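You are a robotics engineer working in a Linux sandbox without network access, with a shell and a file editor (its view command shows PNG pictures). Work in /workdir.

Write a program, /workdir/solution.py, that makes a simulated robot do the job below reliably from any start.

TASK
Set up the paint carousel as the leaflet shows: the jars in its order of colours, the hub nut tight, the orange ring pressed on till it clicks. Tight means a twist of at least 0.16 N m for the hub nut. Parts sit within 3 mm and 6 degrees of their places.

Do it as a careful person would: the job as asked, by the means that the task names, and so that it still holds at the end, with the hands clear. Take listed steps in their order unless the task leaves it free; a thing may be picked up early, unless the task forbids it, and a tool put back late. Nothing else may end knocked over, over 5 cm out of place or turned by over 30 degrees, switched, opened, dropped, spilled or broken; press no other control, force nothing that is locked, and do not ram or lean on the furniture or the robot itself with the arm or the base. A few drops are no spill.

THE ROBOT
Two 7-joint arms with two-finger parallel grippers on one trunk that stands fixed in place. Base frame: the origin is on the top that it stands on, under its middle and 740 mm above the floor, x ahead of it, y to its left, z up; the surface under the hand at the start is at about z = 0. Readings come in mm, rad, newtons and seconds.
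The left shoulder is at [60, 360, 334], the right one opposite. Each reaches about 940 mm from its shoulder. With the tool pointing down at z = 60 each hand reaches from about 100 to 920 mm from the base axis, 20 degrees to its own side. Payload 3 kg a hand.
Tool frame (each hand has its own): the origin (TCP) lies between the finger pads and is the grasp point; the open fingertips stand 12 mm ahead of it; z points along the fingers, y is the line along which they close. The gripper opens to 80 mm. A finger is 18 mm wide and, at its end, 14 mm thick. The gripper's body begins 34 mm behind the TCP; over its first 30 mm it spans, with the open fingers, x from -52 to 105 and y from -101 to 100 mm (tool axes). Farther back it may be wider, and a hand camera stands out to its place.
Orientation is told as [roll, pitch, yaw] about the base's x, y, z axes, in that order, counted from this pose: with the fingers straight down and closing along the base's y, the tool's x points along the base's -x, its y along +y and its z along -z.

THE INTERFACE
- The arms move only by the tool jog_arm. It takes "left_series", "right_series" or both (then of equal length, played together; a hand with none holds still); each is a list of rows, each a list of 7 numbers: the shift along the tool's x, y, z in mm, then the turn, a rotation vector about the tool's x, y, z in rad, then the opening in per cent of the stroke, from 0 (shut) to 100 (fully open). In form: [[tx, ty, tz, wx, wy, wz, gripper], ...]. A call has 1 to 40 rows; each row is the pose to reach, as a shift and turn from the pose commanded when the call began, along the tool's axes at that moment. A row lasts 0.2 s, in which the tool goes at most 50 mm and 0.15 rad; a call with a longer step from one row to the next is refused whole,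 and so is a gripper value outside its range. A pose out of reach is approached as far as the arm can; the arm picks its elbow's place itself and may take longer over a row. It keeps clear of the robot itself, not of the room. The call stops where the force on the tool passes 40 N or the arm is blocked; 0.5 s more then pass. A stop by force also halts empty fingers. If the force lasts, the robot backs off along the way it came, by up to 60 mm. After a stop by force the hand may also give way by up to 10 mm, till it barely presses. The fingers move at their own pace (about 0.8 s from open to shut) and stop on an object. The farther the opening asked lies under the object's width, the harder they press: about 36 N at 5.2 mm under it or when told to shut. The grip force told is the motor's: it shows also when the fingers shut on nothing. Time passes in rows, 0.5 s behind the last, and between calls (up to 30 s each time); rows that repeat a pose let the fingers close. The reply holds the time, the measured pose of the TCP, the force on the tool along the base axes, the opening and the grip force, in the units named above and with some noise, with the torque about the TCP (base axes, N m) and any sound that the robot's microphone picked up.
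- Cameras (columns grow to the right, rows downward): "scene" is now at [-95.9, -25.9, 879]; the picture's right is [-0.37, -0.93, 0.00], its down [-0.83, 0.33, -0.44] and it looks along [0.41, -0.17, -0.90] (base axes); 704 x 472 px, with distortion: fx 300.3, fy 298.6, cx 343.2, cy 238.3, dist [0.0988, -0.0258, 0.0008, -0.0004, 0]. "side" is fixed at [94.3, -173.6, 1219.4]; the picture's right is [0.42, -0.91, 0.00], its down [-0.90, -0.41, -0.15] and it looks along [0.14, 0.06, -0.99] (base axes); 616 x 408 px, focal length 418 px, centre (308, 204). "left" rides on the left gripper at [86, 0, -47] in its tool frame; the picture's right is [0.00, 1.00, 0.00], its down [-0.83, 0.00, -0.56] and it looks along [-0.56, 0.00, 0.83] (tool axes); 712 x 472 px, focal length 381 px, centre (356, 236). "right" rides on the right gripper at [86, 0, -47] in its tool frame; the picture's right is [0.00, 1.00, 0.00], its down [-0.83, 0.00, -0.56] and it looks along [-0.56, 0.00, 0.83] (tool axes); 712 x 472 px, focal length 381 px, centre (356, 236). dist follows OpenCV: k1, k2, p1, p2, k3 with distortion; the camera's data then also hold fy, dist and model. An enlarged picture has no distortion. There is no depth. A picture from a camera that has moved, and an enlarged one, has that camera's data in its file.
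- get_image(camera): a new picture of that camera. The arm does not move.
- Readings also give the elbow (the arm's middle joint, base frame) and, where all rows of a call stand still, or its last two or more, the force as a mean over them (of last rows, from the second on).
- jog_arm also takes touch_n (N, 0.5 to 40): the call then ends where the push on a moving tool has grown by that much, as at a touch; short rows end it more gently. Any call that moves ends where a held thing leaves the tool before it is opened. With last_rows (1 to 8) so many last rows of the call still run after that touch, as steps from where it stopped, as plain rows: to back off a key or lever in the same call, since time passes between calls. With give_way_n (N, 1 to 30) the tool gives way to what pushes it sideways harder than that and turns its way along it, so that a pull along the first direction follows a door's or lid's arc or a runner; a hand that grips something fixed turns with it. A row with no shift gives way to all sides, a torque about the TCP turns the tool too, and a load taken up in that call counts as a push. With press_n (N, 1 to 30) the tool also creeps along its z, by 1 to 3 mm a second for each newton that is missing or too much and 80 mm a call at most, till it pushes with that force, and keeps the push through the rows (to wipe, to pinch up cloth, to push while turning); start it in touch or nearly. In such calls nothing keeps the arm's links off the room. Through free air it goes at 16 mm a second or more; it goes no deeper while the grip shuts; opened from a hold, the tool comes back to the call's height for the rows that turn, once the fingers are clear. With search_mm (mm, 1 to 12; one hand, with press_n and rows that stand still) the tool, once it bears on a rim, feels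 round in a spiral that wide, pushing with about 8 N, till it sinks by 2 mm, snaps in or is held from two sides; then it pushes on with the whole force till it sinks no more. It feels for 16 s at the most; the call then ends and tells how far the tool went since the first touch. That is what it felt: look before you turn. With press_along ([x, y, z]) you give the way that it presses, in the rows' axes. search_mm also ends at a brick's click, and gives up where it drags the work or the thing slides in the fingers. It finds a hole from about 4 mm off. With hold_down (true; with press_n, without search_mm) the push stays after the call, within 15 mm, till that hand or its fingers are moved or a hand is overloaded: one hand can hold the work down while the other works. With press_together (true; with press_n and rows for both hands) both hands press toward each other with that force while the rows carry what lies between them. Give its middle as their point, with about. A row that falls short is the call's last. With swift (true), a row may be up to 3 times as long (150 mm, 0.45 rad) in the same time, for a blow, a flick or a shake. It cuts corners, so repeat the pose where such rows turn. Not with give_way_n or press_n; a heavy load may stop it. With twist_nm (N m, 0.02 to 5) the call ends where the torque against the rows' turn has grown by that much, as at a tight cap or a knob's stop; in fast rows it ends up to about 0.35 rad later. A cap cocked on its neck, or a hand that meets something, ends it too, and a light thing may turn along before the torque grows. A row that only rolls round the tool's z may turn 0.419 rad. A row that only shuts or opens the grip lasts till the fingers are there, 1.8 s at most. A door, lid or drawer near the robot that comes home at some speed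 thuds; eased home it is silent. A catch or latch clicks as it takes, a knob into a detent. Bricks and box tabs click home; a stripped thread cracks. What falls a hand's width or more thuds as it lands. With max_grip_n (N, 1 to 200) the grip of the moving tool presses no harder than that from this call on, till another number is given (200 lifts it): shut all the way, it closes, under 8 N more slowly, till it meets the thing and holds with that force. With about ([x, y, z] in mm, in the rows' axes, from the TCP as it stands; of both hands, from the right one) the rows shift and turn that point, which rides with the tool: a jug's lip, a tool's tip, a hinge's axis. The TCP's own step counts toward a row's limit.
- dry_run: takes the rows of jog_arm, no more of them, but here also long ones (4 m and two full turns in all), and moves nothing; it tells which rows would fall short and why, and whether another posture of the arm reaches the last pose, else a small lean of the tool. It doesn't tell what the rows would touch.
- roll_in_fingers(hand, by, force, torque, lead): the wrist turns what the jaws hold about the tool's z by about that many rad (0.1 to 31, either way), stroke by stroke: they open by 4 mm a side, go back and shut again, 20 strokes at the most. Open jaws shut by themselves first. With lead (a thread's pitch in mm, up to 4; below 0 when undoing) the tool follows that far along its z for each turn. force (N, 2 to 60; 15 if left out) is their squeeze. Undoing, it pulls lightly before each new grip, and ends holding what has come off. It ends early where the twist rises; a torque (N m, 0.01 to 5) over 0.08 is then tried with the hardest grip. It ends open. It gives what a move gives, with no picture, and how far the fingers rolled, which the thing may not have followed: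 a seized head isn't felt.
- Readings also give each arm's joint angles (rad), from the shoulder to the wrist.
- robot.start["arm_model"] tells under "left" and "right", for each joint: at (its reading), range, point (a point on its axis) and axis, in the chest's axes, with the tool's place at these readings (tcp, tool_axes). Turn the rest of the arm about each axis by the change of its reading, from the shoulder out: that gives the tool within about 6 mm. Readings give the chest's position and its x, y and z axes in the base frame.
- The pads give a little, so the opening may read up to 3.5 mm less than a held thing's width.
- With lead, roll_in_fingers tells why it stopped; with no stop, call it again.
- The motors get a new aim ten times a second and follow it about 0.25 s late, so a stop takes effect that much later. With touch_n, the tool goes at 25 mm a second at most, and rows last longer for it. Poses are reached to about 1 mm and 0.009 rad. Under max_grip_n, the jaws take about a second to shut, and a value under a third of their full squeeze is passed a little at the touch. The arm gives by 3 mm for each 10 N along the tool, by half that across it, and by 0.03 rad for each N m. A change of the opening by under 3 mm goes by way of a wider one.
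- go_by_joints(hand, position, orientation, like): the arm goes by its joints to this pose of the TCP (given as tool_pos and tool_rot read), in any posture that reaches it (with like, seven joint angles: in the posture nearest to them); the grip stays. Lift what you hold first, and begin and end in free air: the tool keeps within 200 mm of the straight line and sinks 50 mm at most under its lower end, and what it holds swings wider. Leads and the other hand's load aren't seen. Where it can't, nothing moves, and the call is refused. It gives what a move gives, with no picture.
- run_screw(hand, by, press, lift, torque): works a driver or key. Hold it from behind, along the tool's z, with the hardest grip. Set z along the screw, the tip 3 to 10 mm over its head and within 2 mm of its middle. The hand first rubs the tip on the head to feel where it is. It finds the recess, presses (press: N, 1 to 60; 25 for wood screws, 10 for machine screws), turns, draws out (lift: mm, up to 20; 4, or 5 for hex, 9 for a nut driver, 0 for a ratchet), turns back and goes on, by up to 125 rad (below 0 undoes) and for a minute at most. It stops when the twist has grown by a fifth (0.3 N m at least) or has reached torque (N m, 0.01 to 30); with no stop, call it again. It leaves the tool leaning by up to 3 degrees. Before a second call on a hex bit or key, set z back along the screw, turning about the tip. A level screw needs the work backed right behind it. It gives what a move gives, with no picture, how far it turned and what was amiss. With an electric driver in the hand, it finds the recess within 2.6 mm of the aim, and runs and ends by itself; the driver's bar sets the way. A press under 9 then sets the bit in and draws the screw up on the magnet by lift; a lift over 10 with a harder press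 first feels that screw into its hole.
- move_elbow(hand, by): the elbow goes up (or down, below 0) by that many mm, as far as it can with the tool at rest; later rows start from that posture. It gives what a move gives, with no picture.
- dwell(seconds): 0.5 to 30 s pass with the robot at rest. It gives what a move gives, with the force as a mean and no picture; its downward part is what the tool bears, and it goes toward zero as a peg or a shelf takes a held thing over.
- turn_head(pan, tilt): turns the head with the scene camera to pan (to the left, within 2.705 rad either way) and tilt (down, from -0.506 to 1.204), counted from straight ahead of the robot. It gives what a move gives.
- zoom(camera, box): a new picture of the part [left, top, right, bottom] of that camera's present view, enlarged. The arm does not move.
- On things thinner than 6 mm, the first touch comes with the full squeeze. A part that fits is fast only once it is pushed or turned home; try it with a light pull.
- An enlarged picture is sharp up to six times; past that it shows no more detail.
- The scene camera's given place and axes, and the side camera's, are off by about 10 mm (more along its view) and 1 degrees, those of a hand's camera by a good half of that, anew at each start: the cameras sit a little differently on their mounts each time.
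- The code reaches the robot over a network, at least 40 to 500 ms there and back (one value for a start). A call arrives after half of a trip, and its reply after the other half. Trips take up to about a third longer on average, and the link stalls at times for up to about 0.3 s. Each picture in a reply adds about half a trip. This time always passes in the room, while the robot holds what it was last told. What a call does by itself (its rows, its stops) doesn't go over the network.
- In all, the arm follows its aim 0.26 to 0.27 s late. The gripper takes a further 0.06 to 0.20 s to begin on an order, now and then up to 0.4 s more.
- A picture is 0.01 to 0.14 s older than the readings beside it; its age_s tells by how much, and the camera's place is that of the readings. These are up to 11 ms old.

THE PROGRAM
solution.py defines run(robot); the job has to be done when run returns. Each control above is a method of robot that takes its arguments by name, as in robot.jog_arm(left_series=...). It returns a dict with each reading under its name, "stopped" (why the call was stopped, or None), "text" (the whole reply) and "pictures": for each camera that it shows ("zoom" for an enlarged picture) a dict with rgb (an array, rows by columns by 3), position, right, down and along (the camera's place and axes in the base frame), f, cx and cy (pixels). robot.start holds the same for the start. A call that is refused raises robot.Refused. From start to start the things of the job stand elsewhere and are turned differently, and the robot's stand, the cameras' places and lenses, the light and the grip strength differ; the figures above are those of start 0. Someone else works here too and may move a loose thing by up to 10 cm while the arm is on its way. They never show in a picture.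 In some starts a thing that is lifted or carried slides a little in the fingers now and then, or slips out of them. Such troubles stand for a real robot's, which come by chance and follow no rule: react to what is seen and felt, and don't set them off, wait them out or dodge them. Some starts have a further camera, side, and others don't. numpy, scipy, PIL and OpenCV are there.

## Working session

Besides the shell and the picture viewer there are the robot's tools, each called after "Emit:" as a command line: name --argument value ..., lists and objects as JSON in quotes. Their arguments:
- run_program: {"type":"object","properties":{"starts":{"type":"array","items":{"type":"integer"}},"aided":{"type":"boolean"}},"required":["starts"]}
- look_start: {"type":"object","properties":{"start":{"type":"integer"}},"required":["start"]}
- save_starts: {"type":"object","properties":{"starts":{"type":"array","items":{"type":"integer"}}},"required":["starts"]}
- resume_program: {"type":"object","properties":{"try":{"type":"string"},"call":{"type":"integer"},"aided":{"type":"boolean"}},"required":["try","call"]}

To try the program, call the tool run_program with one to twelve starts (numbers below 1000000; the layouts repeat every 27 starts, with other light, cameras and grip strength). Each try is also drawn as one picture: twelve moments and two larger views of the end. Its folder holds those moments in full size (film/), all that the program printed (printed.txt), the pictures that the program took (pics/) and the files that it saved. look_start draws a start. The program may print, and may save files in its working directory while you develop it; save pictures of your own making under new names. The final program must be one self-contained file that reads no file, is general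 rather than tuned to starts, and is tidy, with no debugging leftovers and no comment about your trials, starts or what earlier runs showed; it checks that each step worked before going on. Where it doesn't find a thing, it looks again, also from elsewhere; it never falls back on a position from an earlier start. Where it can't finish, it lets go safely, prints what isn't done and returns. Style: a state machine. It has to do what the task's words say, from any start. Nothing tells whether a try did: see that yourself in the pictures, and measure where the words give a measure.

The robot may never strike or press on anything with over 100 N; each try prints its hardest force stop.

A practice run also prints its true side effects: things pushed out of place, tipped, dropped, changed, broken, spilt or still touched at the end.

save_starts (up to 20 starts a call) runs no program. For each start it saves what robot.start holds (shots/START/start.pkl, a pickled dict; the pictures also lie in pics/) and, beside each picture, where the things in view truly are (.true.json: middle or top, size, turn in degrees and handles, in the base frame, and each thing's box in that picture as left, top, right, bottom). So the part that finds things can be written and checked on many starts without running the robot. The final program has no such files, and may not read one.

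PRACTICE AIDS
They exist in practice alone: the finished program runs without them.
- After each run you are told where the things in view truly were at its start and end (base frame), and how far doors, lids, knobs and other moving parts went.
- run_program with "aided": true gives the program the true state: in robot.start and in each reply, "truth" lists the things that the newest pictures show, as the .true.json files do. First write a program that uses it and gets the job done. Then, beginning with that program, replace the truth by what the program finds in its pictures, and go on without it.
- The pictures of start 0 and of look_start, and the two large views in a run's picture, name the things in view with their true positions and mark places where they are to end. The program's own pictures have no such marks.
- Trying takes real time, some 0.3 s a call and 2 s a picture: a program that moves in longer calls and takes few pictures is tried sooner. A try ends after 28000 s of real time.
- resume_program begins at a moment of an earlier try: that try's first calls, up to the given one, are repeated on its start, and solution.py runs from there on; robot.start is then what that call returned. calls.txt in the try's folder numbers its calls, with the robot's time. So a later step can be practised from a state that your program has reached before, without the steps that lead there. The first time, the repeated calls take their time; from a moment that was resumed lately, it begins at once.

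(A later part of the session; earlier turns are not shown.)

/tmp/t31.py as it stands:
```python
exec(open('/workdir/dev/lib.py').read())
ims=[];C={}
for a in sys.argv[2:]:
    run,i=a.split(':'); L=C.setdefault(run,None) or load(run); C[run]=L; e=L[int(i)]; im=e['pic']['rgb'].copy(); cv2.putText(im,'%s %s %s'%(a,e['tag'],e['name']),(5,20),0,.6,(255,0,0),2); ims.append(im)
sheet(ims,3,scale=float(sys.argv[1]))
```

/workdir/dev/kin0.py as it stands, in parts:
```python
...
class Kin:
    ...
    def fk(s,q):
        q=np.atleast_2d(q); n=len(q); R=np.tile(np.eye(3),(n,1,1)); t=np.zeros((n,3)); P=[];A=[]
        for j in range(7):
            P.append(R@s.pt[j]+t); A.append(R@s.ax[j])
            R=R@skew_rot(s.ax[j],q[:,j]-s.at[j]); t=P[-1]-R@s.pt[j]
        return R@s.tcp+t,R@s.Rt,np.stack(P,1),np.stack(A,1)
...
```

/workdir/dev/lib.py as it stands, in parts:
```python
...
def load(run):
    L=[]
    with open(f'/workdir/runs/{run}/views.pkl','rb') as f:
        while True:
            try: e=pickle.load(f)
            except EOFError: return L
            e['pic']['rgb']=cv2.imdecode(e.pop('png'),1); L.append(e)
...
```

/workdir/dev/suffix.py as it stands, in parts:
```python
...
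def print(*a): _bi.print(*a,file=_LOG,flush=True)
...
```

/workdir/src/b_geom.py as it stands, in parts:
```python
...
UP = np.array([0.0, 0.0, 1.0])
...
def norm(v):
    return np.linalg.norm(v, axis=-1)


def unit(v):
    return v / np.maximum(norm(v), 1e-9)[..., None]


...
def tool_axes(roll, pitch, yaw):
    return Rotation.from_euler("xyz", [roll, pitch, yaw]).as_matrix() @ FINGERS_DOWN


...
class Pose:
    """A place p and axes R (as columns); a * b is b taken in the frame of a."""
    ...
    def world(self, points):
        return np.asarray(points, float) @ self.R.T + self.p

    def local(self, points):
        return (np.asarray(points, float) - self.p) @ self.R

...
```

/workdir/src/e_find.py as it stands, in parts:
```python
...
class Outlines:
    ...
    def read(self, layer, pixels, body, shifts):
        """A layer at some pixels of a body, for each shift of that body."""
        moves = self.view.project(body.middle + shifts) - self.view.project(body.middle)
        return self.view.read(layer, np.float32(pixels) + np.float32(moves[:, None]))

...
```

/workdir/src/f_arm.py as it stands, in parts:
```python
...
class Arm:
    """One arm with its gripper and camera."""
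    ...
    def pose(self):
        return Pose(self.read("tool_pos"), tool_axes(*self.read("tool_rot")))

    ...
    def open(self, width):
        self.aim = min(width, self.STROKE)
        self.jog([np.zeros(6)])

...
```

```bash
cd /workdir && S(){ sed -n "$2p" runs/032_start$1/log.txt | cut -c1-${3:-215}; echo; }; S 91 316,436 190 | grep -v -E "pic |held|slid|^[A-Z]"
```

```text
   offers 0.0  60 []
   offers 0.0 aside 60 []
   offers 0.3 aside 60 []
   offers -0.15 aside 60 [('right', 1, 14.8)]
    256 483.9 jog l 3  [319.7, -160.8, 185.3] [-0.002, 0.002, -2.372] F [-0.1, -0.1, 0.1] Mz 0.0 o 45.8 q3 1.012
    257 489.0 go_ l 0  [300.8, 779.8, 410.3] [-0.003, 0.003, 1.053] F [0.0, -0.5, 0.3] Mz -0.04 o 45.8 q3 1.066
    dry 1 fall short: row 1 (row 1: joint 2, 4 at its end (1 is at the shoulder); short by 750.0 mm and 1.78 rad; no clear posture reaches the last pose from here; it does with the tool turn
   offers 0.6 aside 60 []
   offers -0.3 aside 60 [('right', 6, 8.7)]
    dry 1 fall short: row 1 (row 1: joint 2, 4 at its end (1 is at the shoulder); short by 753.0 mm and 1.78 rad; no clear posture reaches the last pose from here; it does with the tool turn
    dry 1 fall short: row 1 (row 1: joint 2, 4 at its end (1 is at the shoulder); short by 747.0 mm and 1.955 rad; no clear posture reaches the last pose from here; it does with the tool tur
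    dry 1 fall short: row 1 (row 1: joint 4 at its end (1 is at the shoulder); short by 746.0 mm and 2.112 rad; no clear posture reaches the last pose from here; it does with the tool turned
    dry 1 fall short: row 1 (row 1: joint 2, 4 at its end (1 is at the shoulder); short by 757.0 mm and 1.606 rad; no clear posture reaches the last pose from here; it does with the tool tur
    dry 1 fall short: row 1 (row 1: the arm would meet the robot's body; short by 752.0 mm and 1.955 rad; no clear posture reaches the last pose from here)
    dry 1 fall short: row 1 (row 1: joint 2, 4 at its end (1 is at the shoulder); short by 763.0 mm and 1.449 rad; no clear posture reaches the last pose from here; it does with the tool tur
   offers 0.9 aside 60 [('left', 3, 12.7), ('right', 3, 13.6)]
    dry 1 fall short: row 1 (row 1: the arm would meet the robot's body; short by 710.0 mm and 0.611 rad; another posture of the arm reaches the last pose)
    dry 1 fall short: row 1 (row 1: the arm would meet the robot's body; short by 569.0 mm and 0.524 rad; another posture of the arm reaches the last pose)
    268 501.4 go_ r 0  [75.0, 185.2, 184.9] [0.001, 0.901, -1.307] F [-0.9, -0.9, 0.1] Mz 0.02 o 53.9 q3 1.216
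    271 503.4 jog r 4  [74.8, 185.5, 72.0] [0.003, 0.901, -1.307] F [0.4, 1.1, 0.0] Mz -0.03 o 59.7 q3 1.072
   recognise red [ 62.1 232.7   0. ] [-0.22  0.15  0.  ] 0.000 q 0.69 n 105 [-0.93  0.94  0.19] 0.7625936
    273 506.1 jog r 5 {'touch_n': 4} [68.4, 210.3, 52.9] [0.001, 0.901, -1.307] F [0.4, -0.6, -0.5] Mz -0.03 o 59.7 q3 1.063
    274 507.9 jog r 5 {'touch_n': 4} [64.4, 223.7, 42.5] [0.001, 0.901, -1.309] F [-0.4, -0.3, -0.7] Mz 0.01 o 59.7 q3 1.047
    275 510.2 jog r 8 {'touch_n': 4} [61.4, 232.1, 33.7] [-0.004, 0.895, -1.312] F [-0.2, -0.3, 0.1] Mz 0.03 o 59.7 q3 1.035
    276 512.4 jog r 2 {'max_grip_n': 20} [61.3, 232.1, 33.8] [-0.005, 0.895, -1.312] F [0.3, 1.2, -0.1] Mz -0.01 o 35.0 q3 1.035
    278 514.5 jog r 5  [75.6, 184.6, 71.8] [-0.005, 0.895, -1.314] F [-0.2, -0.4, -0.1] Mz -0.02 o 35.0 q3 1.105
    279 519.5 jog r 21  [400.7, 341.4, 96.7] [0.0, 0.906, -2.093] F [-0.9, -0.6, -0.7] Mz -0.01 o 35.0 q3 1.014
    281 522.5 jog r 5 {'touch_n': 4} [398.7, 338.6, 64.2] [0.002, 0.897, -2.091] F [0.5, -0.7, -0.5] Mz 0.0 o 35.0 q3 0.984
    282 524.2 jog r 5 {'touch_n': 4} [400.1, 339.5, 44.4] [-0.01, 0.893, -2.109] F [0.2, -0.3, -0.3] Mz 0.01 o 35.0 q3 0.984
    283 526.6 jog r 8 {'touch_n': 4} [401.4, 343.4, 42.6] [0.002, 0.907, -2.091] F [-0.5, 0.0, -0.6] Mz 0.03 o 35.0 q3 0.977 stopped in row 8 (right hand): the arm was blocked (forearm on so
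  TROUBLE it met something on its way down to the table
red: it met something on its way down to the table
    284 529.7 jog r 3 {'touch_n': 12} [400.4, 339.6, 93.8] [0.007, 0.899, -2.088] F [-0.3, -0.7, -1.0] Mz -0.02 o 35.0 q3 1.005
    286 531.7 jog r 5  [399.0, 339.7, 183.8] [-0.005, 0.894, -2.096] F [-0.6, 0.3, -1.1] Mz 0.03 o 35.0 q3 1.075
    289 539.5 jog r 31  [460.1, -359.1, 97.9] [0.0, 0.899, 2.094] F [0.5, -0.4, -0.2] Mz -0.01 o 35.0 q3 1.18
    290 541.9 jog r 5 {'touch_n': 4} [459.1, -360.6, 62.6] [0.0, 0.897, 2.094] F [-0.1, -0.1, -1.4] Mz 0.0 o 35.0 q3 1.033
    291 543.6 jog r 5 {'touch_n': 4} [460.6, -359.5, 45.7] [-0.009, 0.892, 2.085] F [0.2, 0.3, -0.4] Mz 0.02 o 35.0 q3 0.986
    292 546.1 jog r 8 {'touch_n': 4} [460.6, -360.0, 33.5] [0.0, 0.897, 2.093] F [-0.2, -0.4, -0.5] Mz 0.04 o 35.0 q3 0.942 stopped in row 8 (right hand): the force on the tool changed by as
    293 547.8 jog r 1  [460.6, -360.1, 33.5] [0.0, 0.897, 2.093] F [-0.3, -0.3, 0.6] Mz -0.03 o 47.8 q3 0.942
    294 549.7 jog r 6  [459.5, -359.8, 95.1] [0.0, 0.897, 2.093] F [-0.6, 0.0, -0.3] Mz 0.02 o 47.8 q3 1.162
   recognise red [ 460.22 -360.52    0.  ] [ 0.22 -0.52  0.  ] 0.000 q 0.78 n 60 [-1.42  1.06  0.1 ] 1.7922883
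   offers 0.0  60 [('left', 24, 5.9)]
    297 553.0 jog r 5  [459.2, -361.0, 187.4] [0.0, 0.897, 2.093] F [-0.5, -0.9, 1.0] Mz 0.0 o 47.8 q3 1.958
    298 556.7 go_ r 0  [301.0, -780.1, 410.1] [-0.002, 0.004, -1.052] F [0.4, 0.9, -0.4] Mz -0.01 o 47.8 q3 1.07
    dry 1 fall short: row 1 (row 1: the arm would meet the robot's body; short by 616.0 mm and 1.466 rad; no clear posture reaches the last pose from here)
    dry 1 fall short: row 1 (row 1: the arm is stretched; short by 25.0 mm and 0.035 rad; no clear posture reaches the last pose from here; it does with the tool turned by [-0.506, -0.14, 0.
    dry 1 fall short: row 1 (row 1: the arm is stretched; short by 25.0 mm and 0.035 rad; no clear posture reaches the last pose from here; it does with the tool turned by [-0.454, -0.262, 0
    dry 1 fall short: row 1 (row 1: the arm is stretched; short by 25.0 mm and 0.017 rad; no clear posture reaches the last pose from here; it does with the tool turned by [-0.367, -0.367, 0
    dry 1 fall short: row 1 (row 1: the arm would meet the robot's body; short by 645.0 mm and 1.658 rad; no clear posture reaches the last pose from here; it does with the tool turned by [-
    dry 1 fall short: row 1 (row 1: the arm would meet the robot's body; short by 356.0 mm and 0.384 rad; no clear posture reaches the last pose from here; it does with the tool turned by [-
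    dry 1 fall short: row 1 (row 1: the arm is stretched; short by 24.0 mm and 0.017 rad; no clear posture reaches the last pose from here; it does with the tool turned by [-0.506, -0.14, 0.
    dry 1 fall short: row 1 (row 1: the arm would meet the robot's body; short by 589.0 mm and 1.274 rad; no clear posture reaches the last pose from here)
    dry 1 fall short: row 1 (row 1: the arm is stretched; short by 25.0 mm and 0.035 rad; no clear posture reaches the last pose from here; it does with the tool turned by [-0.454, -0.262, 0
    dry 1 fall short: row 1 (row 1: the arm is stretched; short by 25.0 mm and 0.035 rad; no clear posture reaches the last pose from here; it does with the tool turned by [-0.367, -0.367, 0
    dry 1 fall short: row 1 (row 1: the arm is stretched; short by 24.0 mm and 0.017 rad; no clear posture reaches the last pose from here)
    dry 1 fall short: row 1 (row 1: the arm would meet the robot's body; short by 415.0 mm and 0.541 rad; no clear posture reaches the last pose from here; it does with the tool turned by [-
    dry 1 fall short: row 1 (row 1: the arm is stretched; short by 25.0 mm and 0.052 rad; no clear posture reaches the last pose from here; it does with the tool turned by [-0.367, -0.367, 0
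    dry 1 fall short: row 1 (row 1: the arm is stretched; short by 25.0 mm and 0.052 rad; no clear posture reaches the last pose from here)
    dry 1 fall short: row 1 (row 1: the arm is stretched; short by 25.0 mm and 0.052 rad; no clear posture reaches the last pose from here; it does with the tool turned by [-0.506, -0.14, 0.
    dry 1 fall short: row 1 (row 1: the arm would meet the robot's body; short by 290.0 mm and 0.244 rad; no clear posture reaches the last pose from here; it does with the tool turned by [-
    dry 1 fall short: row 1 (row 1: the arm would meet the robot's body; short by 546.0 mm and 1.065 rad; no clear posture reaches the last pose from here)
    dry 1 fall short: row 1 (row 1: the arm would meet the robot's body; short by 508.0 mm and 0.873 rad; no clear posture reaches the last pose from here)
    dry 1 fall short: row 1 (row 1: the arm would meet the robot's body; short by 469.0 mm and 0.716 rad; no clear posture reaches the last pose from here)
    dry 1 fall short: row 1 (row 1: the arm is stretched; short by 25.0 mm and 0.0 rad; no clear posture reaches the last pose from here; it does with the tool turned by [-0.367, -0.367, 0.0
    dry 1 fall short: row 1 (row 1: the arm would meet the robot's body; short by 193.0 mm and 0.122 rad; no clear posture reaches the last pose from here; it does with the tool turned by [-
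    dry 1 fall short: row 1 (row 1: the arm is stretched; short by 25.0 mm and 0.0 rad; no clear posture reaches the last pose from here; it does with the tool turned by [-0.506, -0.14, 0.0]
    dry 1 fall short: row 1 (row 1: joint 7 at its end (1 is at the shoulder); short by 89.0 mm and 0.035 rad; no clear posture reaches the last pose from here; it does with the tool turned 
    dry 1 fall short: row 1 (row 1: joint 7 at its end (1 is at the shoulder); short by 34.0 mm and 0.0 rad; no clear posture reaches the last pose from here; it does with the tool turned by
   offers 0.0 aside 60 [('left', 24, 5.5), ('right', 24, 3.2)]
    326 569.7 go_ r 0  [460.4, -360.3, 184.7] [-0.002, 0.002, 0.789] F [0.1, 0.4, -0.2] Mz -0.06 o 47.8 q3 0.003
    329 571.6 jog r 4  [459.4, -361.6, 95.3] [0.007, -0.003, 0.779] F [-1.2, -0.3, 0.1] Mz 0.01 o 59.9 q3 0.003
   recognise red [ 460.25 -360.2     0.  ] [0.03 0.32 0.  ] 0.000 q 0.65 n 124 [-1.15  0.97  0.12] 0.5466034
    331 574.3 jog r 5 {'touch_n': 4} [461.6, -359.2, 65.2] [-0.005, 0.0, 0.787] F [-1.0, -0.3, -0.4] Mz -0.01 o 59.9 q3 -0.005
    332 576.1 jog r 5 {'touch_n': 4} [459.5, -360.9, 47.6] [-0.005, 0.0, 0.787] F [0.2, 0.4, -0.4] Mz 0.0 o 59.9 q3 -0.005
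    333 578.4 jog r 8 {'touch_n': 4} [459.8, -359.6, 32.7] [0.0, 0.004, 0.782] F [0.1, 0.1, -1.1] Mz 0.03 o 59.9 q3 -0.003
    334 580.6 jog r 2 {'max_grip_n': 20} [460.2, -359.3, 32.9] [0.009, -0.002, 0.782] F [0.4, 0.4, -0.7] Mz -0.03 o 34.7 q3 0.023
    336 582.8 jog r 5  [459.9, -361.2, 96.4] [-0.004, 0.0, 0.78] F [1.0, -0.1, -1.1] Mz 0.02 o 34.7 q3 0.009
    337 585.5 jog r 10  [441.3, -439.7, 95.6] [-0.003, 0.004, 0.53] F [0.3, 0.0, -0.5] Mz 0.0 o 34.7 q3 -0.08
    339 588.5 jog r 5 {'touch_n': 4} [440.1, -438.8, 62.0] [0.004, -0.002, 0.522] F [-0.8, -0.9, -0.6] Mz 0.0 o 34.7 q3 -0.049
    340 590.3 jog r 5 {'touch_n': 4} [440.9, -440.3, 44.1] [0.004, -0.002, 0.522] F [0.1, -0.4, -1.0] Mz 0.01 o 34.7 q3 -0.033
    341 592.7 jog r 8 {'touch_n': 4} [439.8, -439.8, 33.0] [-0.009, -0.002, 0.513] F [-0.5, -0.6, -0.1] Mz 0.05 o 34.7 q3 -0.047 stopped in row 8 (right hand): the force on the tool changed 
    342 594.4 jog r 1  [439.8, -439.8, 33.0] [-0.009, -0.002, 0.513] F [-0.2, -0.5, -0.1] Mz 0.01 o 47.5 q3 -0.045
    343 596.4 jog r 6  [440.0, -438.8, 95.7] [-0.009, -0.002, 0.513] F [0.2, -0.3, -0.5] Mz -0.04 o 47.5 q3 -0.101
   recognise red [ 439.57 -439.82    0.  ] [-0.43  0.18  0.  ] 0.000 q 0.59 n 126 [-1.27  1.    0.11] 1.0473627
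   offers 0.0  60 [('left', 24, 6.6)]
```

```bash
cd /workdir && grep -h "blocked" runs/032_start*/log.txt | cut -c130-330; grep -n "^ *28[0-9]" runs/032_start91/calls.txt | head -12 | cut -c1-160; S(){ sed -n "$2p" runs/032_start$1/log.txt | cut -c1-${3:-215}; echo; }; S 93 780,812 200; grep -m1 parts runs/032_start93/log.txt; ls runs/032_start91/film | head -20
```

```text
ped in row 8 (right hand): the arm was blocked (forearm on something outside); the commanded pose is now the measured one
280:280 519.7 s get_image
281:281 522.5 s jog_arm
282:282 524.2 s jog_arm
283:283 526.6 s jog_arm
284:284 529.7 s jog_arm
285:285 529.9 s dry_run
286:286 531.7 s jog_arm
287:287 532.2 s dry_run
288:288 532.5 s dry_run
289:289 539.5 s jog_arm
PLAN sponge real 931
   offers 0.0  60 []
PLAN sponge real 931
   offers 0.0 aside 60 []
   offers 0.3 aside 60 [('left', 1, 12.9)]
    dry 1 fall short: row 1 (row 1: the arm would meet the robot's body; short by 34.0 mm and 0.209 rad; no clear posture reaches the last pose from here; it does with the tool turned by [-0.244, 0.05
   offers -0.15 aside 60 []
   offers 0.6 aside 60 []
   offers -0.3 aside 60 [('left', 1, 12.8)]
    dry 1 fall short: row 1 (row 1: the arm would meet the robot's body; short by 14.0 mm and 0.052 rad; no clear posture reaches the last pose from here; it does with the tool turned by [-0.14, 0.209
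   offers 0.9 aside 60 []
   offers -0.48 aside 60 [('left', 1, 10.1), ('right', 1, 17.3)]
    dry 1 fall short: row 1 (row 1: the arm would meet the robot's body; short by 6.0 mm and 0.017 rad; no clear posture reaches the last pose from here; it does with the tool turned by [-0.122, 0.192
    600 955.6 jog l 3  [293.4, 37.9, 185.6] [0.0, 0.002, -2.101] F [-0.1, 0.2, 0.3] Mz -0.04 o 47.7 q3 0.239
    601 961.6 go_ l 0  [300.8, 780.0, 409.9] [-0.003, 0.003, 1.047] F [-0.1, 0.8, -0.2] Mz 0.03 o 47.7 q3 1.07
    dry 1 fall short: row 1 (row 1: joint 2, 4 at its end (1 is at the shoulder); short by 421.0 mm and 0.297 rad; no clear posture reaches the last pose from here; it does with the tool turned by [-0
   offers 1.1 aside 60 []
   offers 0.0 aside 44.6 []
   offers 0.3 aside 44.6 [('left', 1, 12.9)]
    dry 1 fall short: row 1 (row 1: joint 2, 4 at its end (1 is at the shoulder); short by 690.0 mm and 0.716 rad; no clear posture reaches the last pose from here; it does with the tool turned by [-0
   offers -0.15 aside 44.6 []
   offers 0.6 aside 44.6 []
   offers -0.3 aside 44.6 [('left', 1, 12.8)]
    dry 1 fall short: row 1 (row 1: the arm would meet the robot's body; short by 725.0 mm and 1.379 rad; no clear posture reaches the last pose from here; it does with the tool turned by [-0.14, 0.20
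   offers 0.9 aside 44.6 []
   offers -0.48 aside 44.6 [('left', 1, 10.1), ('right', 1, 17.3)]
    dry 1 fall short: row 1 (row 1: joint 2, 4 at its end (1 is at the shoulder); short by 733.0 mm and 1.414 rad; no clear posture reaches the last pose from here; it does with the tool turned by [-0
    dry 1 fall short: row 1 (row 1: joint 2, 4 at its end (1 is at the shoulder); short by 421.0 mm and 0.297 rad; no clear posture reaches the last pose from here; it does with the tool turned by [-0
   offers 1.1 aside 44.6 []
MAKE_ROOM sponge real 947
  TROUBLE no arm can get at it
sponge: no arm can get at it
RECOVER sponge real 947

   parts {'bearing': [522.0, -125.0], 'nut': [194.0, 83.0], 'red': [319.0, 290.0], 'orange': [565.0, 28.0], 'yellow': [381.0, 102.0], 'green': [488.0, 378.0], 'teal': [475.0, 218.0], 'blue': [401.0, 331.0], 'purple': [329.0, 417.0], 'pink': [185.0, 235.0], 'brown': [260.0, 322.0], 'black': [235.0, 17.0], 'grey': [134.0, 46.0], 'white': [569.0, 144.0], 'sponge': [142.0, -216.0], 'cup': [555.0, 285.0], 'scrubber': [363.0, 200.0], 'ring': [487.0, -16.0]}
00_0s.png
01_46s.png
02_101s.png
03_147s.png
04_207s.png
05_294s.png
06_370s.png
07_520s.png
08_713s.png
09_931s.png
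10_1033s.png
11_1192s.png
```

```bash
cd /workdir && n=$(grep -n "pic" runs/032_start93/log.txt | awk -F: '$1>814' | head -1 | awk '{print $3}'); m=$(sed -n 318,360p runs/032_start91/log.txt | grep pic | tail -1 | awk '{print $2}'); echo $n $m; python3 /tmp/t31.py .75 032_start93:$n 032_start93:$((n+1)) 032_start93:$((n+2)) 032_start91:0 032_start91:$m 032_start91:$((m-2))
```

```text
97 40
```

View /workdir/v/a.png

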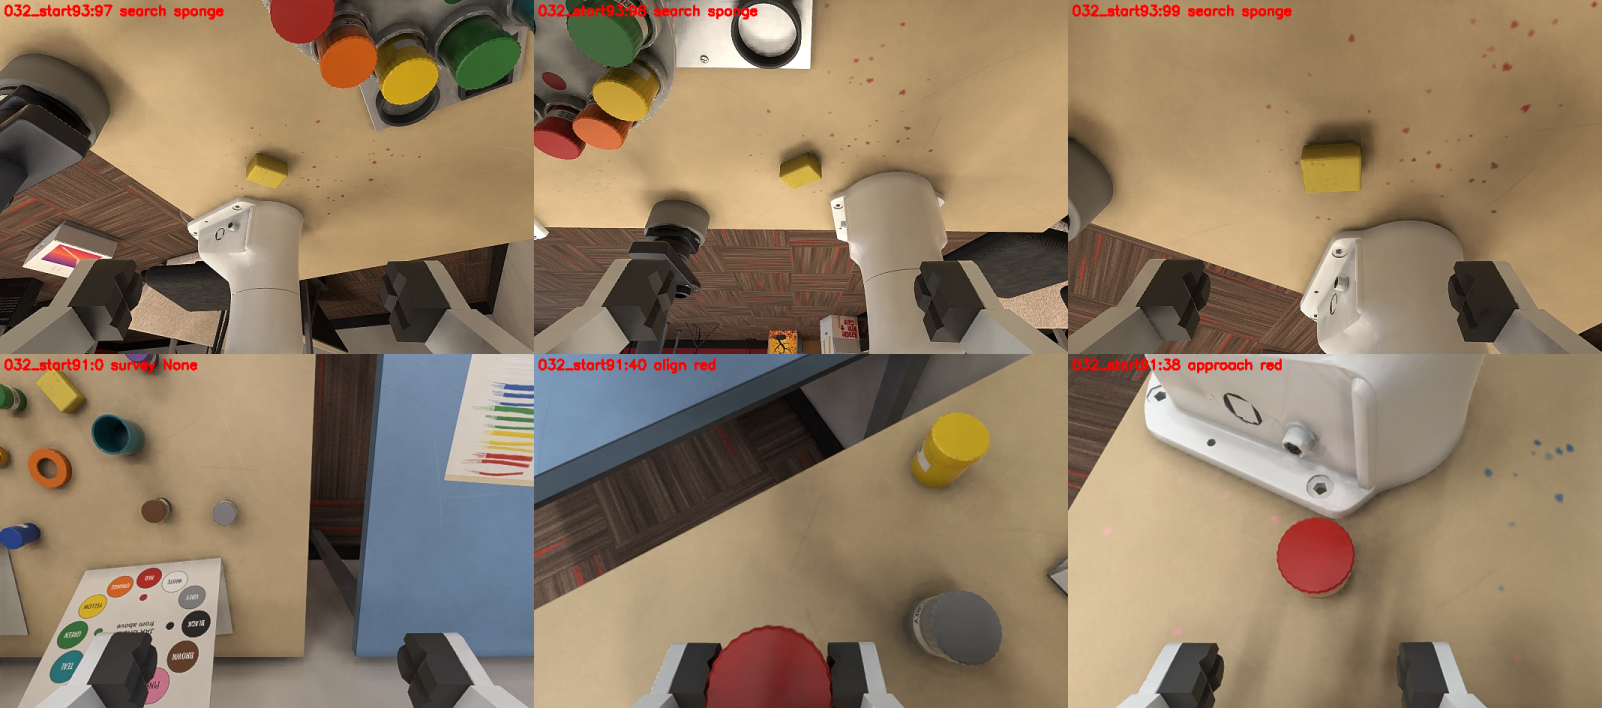

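```bash
cd /workdir && cat > /tmp/t36.py <<'E'
exec(open('/workdir/dev/lib.py').read()); Rot=Rotation; exec(open('/workdir/dev/kin0.py').read())
st=pickle.load(open('shots/0/start.pkl','rb')); K={h:Kin(st,h) for h in('left','right')}
class R: start={}
rows=[]
for run in glob.glob('runs/03[012]_*')+glob.glob('runs/029_*'):
    with open(run+'/views.pkl','rb') as f:
        while True:
            try: e=pickle.load(f)
            except EOFError: break
            h=e['hand']; r=e['read']; pose=Pose(r[h+'_tool_pos'],tool_axes(*r[h+'_tool_rot'])); q=np.array(r[h+'_joint angles'])
            p,Rt,P,A=K[h].fk(q); arm=Arm(R,h); s=-K[h].side; W=P[0,4]; a6=A[0,5]*s
            z=pose.R[:,2]; kn=pose.world(-210*UP); ac=unit(np.cross(z,(arm.shoulder-kn)*[1,1,0])); w=kn+88*np.cross(ac,z)
            rows.append((np.arccos(-z[2]),norm(W-w),(W-w)[2],a6@ac*arm.sign,(W+75*a6)[2]-(w+75*ac*arm.sign)[2],(W+75*a6)[2]-(w-75*ac*arm.sign)[2],q[2],pose.local(P[0,6])[2],pose.p[2],(W+75*a6)[2],W[2],e['tag'],run[5:],e['name']))
a=np.array([r[:11] for r in rows]); print('flange z',np.median(a[:,7]))
for lo,hi in((0,.1),(.1,.4),(.4,.7),(.7,1.5)):
    m=(a[:,0]>=lo)&(a[:,0]<hi); print(lo,hi,m.sum(),*[np.percentile(a[m,k],[1,50,99]).round(1) for k in(1,2,3,4,5)])
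for r in rows:
    if r[0]>.7 and r[11] in('grasp','align'): print(*['%.1f'%x for x in r[:7]+r[8:11]],*r[11:])
E
python3 /tmp/t36.py | head -50; python3 - <<'E'
import json,glob,numpy as np
for s in range(14):
    T={}
    for f in glob.glob(f'/workdir/shots/{s}/pics/*.true.json'):
        d=json.load(open(f)); d=d if isinstance(d,list) else d.get('things',d)
        for t in d:
            c=t.get('centre') or t.get('middle')
            if c: T[t['name']]=c
    print(s,[(n.split()[0],int(c[0]),int(c[1]),int(np.hypot(c[0]-60,abs(c[1])-360))) for n,c in T.items() if np.hypot(c[0]-60,abs(c[1])-360)<215 or np.hypot(*c[:2])<130])
E
```

```text
flange z -99.95270779450976
0 0.1 1187 [ 2.6  3.6 74.7] [-3.7 -3.  -2.3] [-1.  -1.  -0.6] [-4.3 -3.  -1.6] [-3.7 -3.  -2.4]
0.1 0.4 280 [ 2.6  9.6 89. ] [-13.9  -1.3  23.8] [-1.  -1.  -0.5] [-46.7  -7.7  58.4] [-8.7 -1.4 19.7]
0.4 0.7 68 [  3.9  28.5 116.9] [-30.6 -14.   51.9] [-1.  -0.9 -0.1] [-103.    46.3  104. ] [-44.1  -4.7  54.8]
0.7 1.5 34 [ 12.7  71.9 156.1] [ -2.1  41.  112.6] [-1.  -0.7  0.6] [-49.4  70.8 150.5] [-40.1  -1.6 104.8]
0.9 69.8 40.0 -0.7 -43.3 69.3 -0.4 17.3 180.4 207.4 grasp 031_start56 nut
0.9 64.6 46.7 -0.7 150.9 33.7 0.7 46.3 264.4 218.8 grasp 030_start1 cup
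0.9 72.0 48.8 -0.7 -47.7 69.8 0.7 108.5 252.0 289.8 align 030_start1 cup
0.9 149.4 50.5 0.4 22.8 -38.5 1.0 33.8 98.8 157.2 grasp 032_start91 red
0.9 107.4 58.5 -0.3 -8.5 8.4 1.0 96.7 157.7 216.2 align 032_start91 red
0.9 51.7 6.1 -0.8 28.0 -27.5 -0.3 35.6 227.2 233.1 grasp 030_start8 yellow
0.9 78.4 45.7 -0.6 127.1 12.7 -0.9 97.4 313.5 289.3 align 030_start8 yellow
0.9 146.1 111.4 0.4 45.9 99.7 0.6 18.9 161.2 199.7 grasp 029_start31 nut
1.0 49.3 21.6 -0.8 90.6 -6.0 -0.1 80.1 288.2 267.5 align 029_start31 nut
1.1 53.1 20.3 -0.8 77.4 -14.8 -0.3 86.8 276.2 265.2 align 029_start31 bearing
1.1 13.8 7.1 -1.0 101.5 -0.1 -2.3 91.8 289.0 245.3 align 029_start29 scrubber
1.4 78.7 47.0 -0.6 127.7 -5.1 -0.1 106.5 246.9 232.6 align 029_start29 scrubber
1.2 73.7 51.4 -0.7 149.7 13.7 -0.2 96.2 271.5 241.2 align 029_start29 cup
1.1 71.9 35.5 -0.7 105.3 -8.9 -0.2 105.5 290.7 278.0 align 029_start29 cup
1.1 72.8 28.7 -0.7 86.6 -18.5 -0.6 86.8 270.2 264.9 align 029_start28 white
1.1 73.0 13.2 -0.7 39.9 -40.9 2.3 96.6 255.1 268.7 align 029_start28 white
1.1 16.3 6.9 -1.0 83.2 -3.3 0.7 34.3 228.9 195.9 grasp 029_start28 white
1.1 42.4 13.3 -0.9 64.6 -15.9 0.0 96.2 280.2 269.1 align 029_start28 white
1.1 25.5 9.8 -1.0 74.4 -7.3 0.5 33.6 224.7 201.0 grasp 029_start28 white
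1.2 59.6 20.5 -0.8 72.2 -23.0 -0.3 96.5 256.8 252.7 align 029_start28 ring
1.1 86.2 45.9 -0.5 -26.3 96.9 0.5 91.7 253.7 264.2 align 029_start28 ring
1.1 111.9 66.6 -0.2 136.8 4.3 -0.7 29.1 205.3 201.3 grasp 029_start28 ring
1.0 17.7 -5.3 -1.0 -33.9 -17.3 -0.6 89.8 244.5 264.8 align 029_start27 blue
0 [('thrust', 94, -160, 202), ('red', 86, 46, 315)]
1 [('grey', 100, 183, 181), ('rinse', 149, 261, 133)]
2 [('green', 79, 97, 263), ('pink', 142, 266, 124), ('white', 228, 242, 205)]
3 [('thrust', 145, -183, 196), ('yellow', 218, -234, 202), ('pink', 110, 1, 362)]
4 [('yellow', 65, 222, 138), ('brush', 236, 443, 194)]
5 [('pink', 270, 335, 211)]
6 [('yellow', 244, 290, 196), ('teal', 172, 225, 175)]
7 [('yellow', 118, 221, 150), ('teal', 244, 333, 185)]
8 [('thrust', 41, -98, 262), ('orange', 249, 298, 198), ('yellow', 35, 223, 139), ('purple', 31, 87, 274)]
9 [('red', 84, 208, 153), ('green', 252, 302, 200)]
10 [('thrust', 171, -214, 183), ('red', 62, 233, 127), ('pink', 57, -75, 285)]
11 [('grey', 195, 259, 168)]
12 [('pink', 186, 235, 177), ('brown', 261, 322, 204)]
13 [('red', 245, 412, 192), ('teal', 72, 59, 301), ('blue', 105, -62, 301)]/tmp/t36.py:13: RuntimeWarning: invalid value encountered in arccos
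  rows.append((np.arccos(-z[2]),norm(W-w),(W-w)[2],a6@ac*arm.sign,(W+75*a6)[2]-(w+75*ac*arm.sign)[2],(W+75*a6)[2]-(w-75*ac*arm.sign)[2],q[2],pose.local(P[0,6])[2],pose.p[2],(W+75*a6)[2],W[2],e['tag'],run[5:],e['name']))
```

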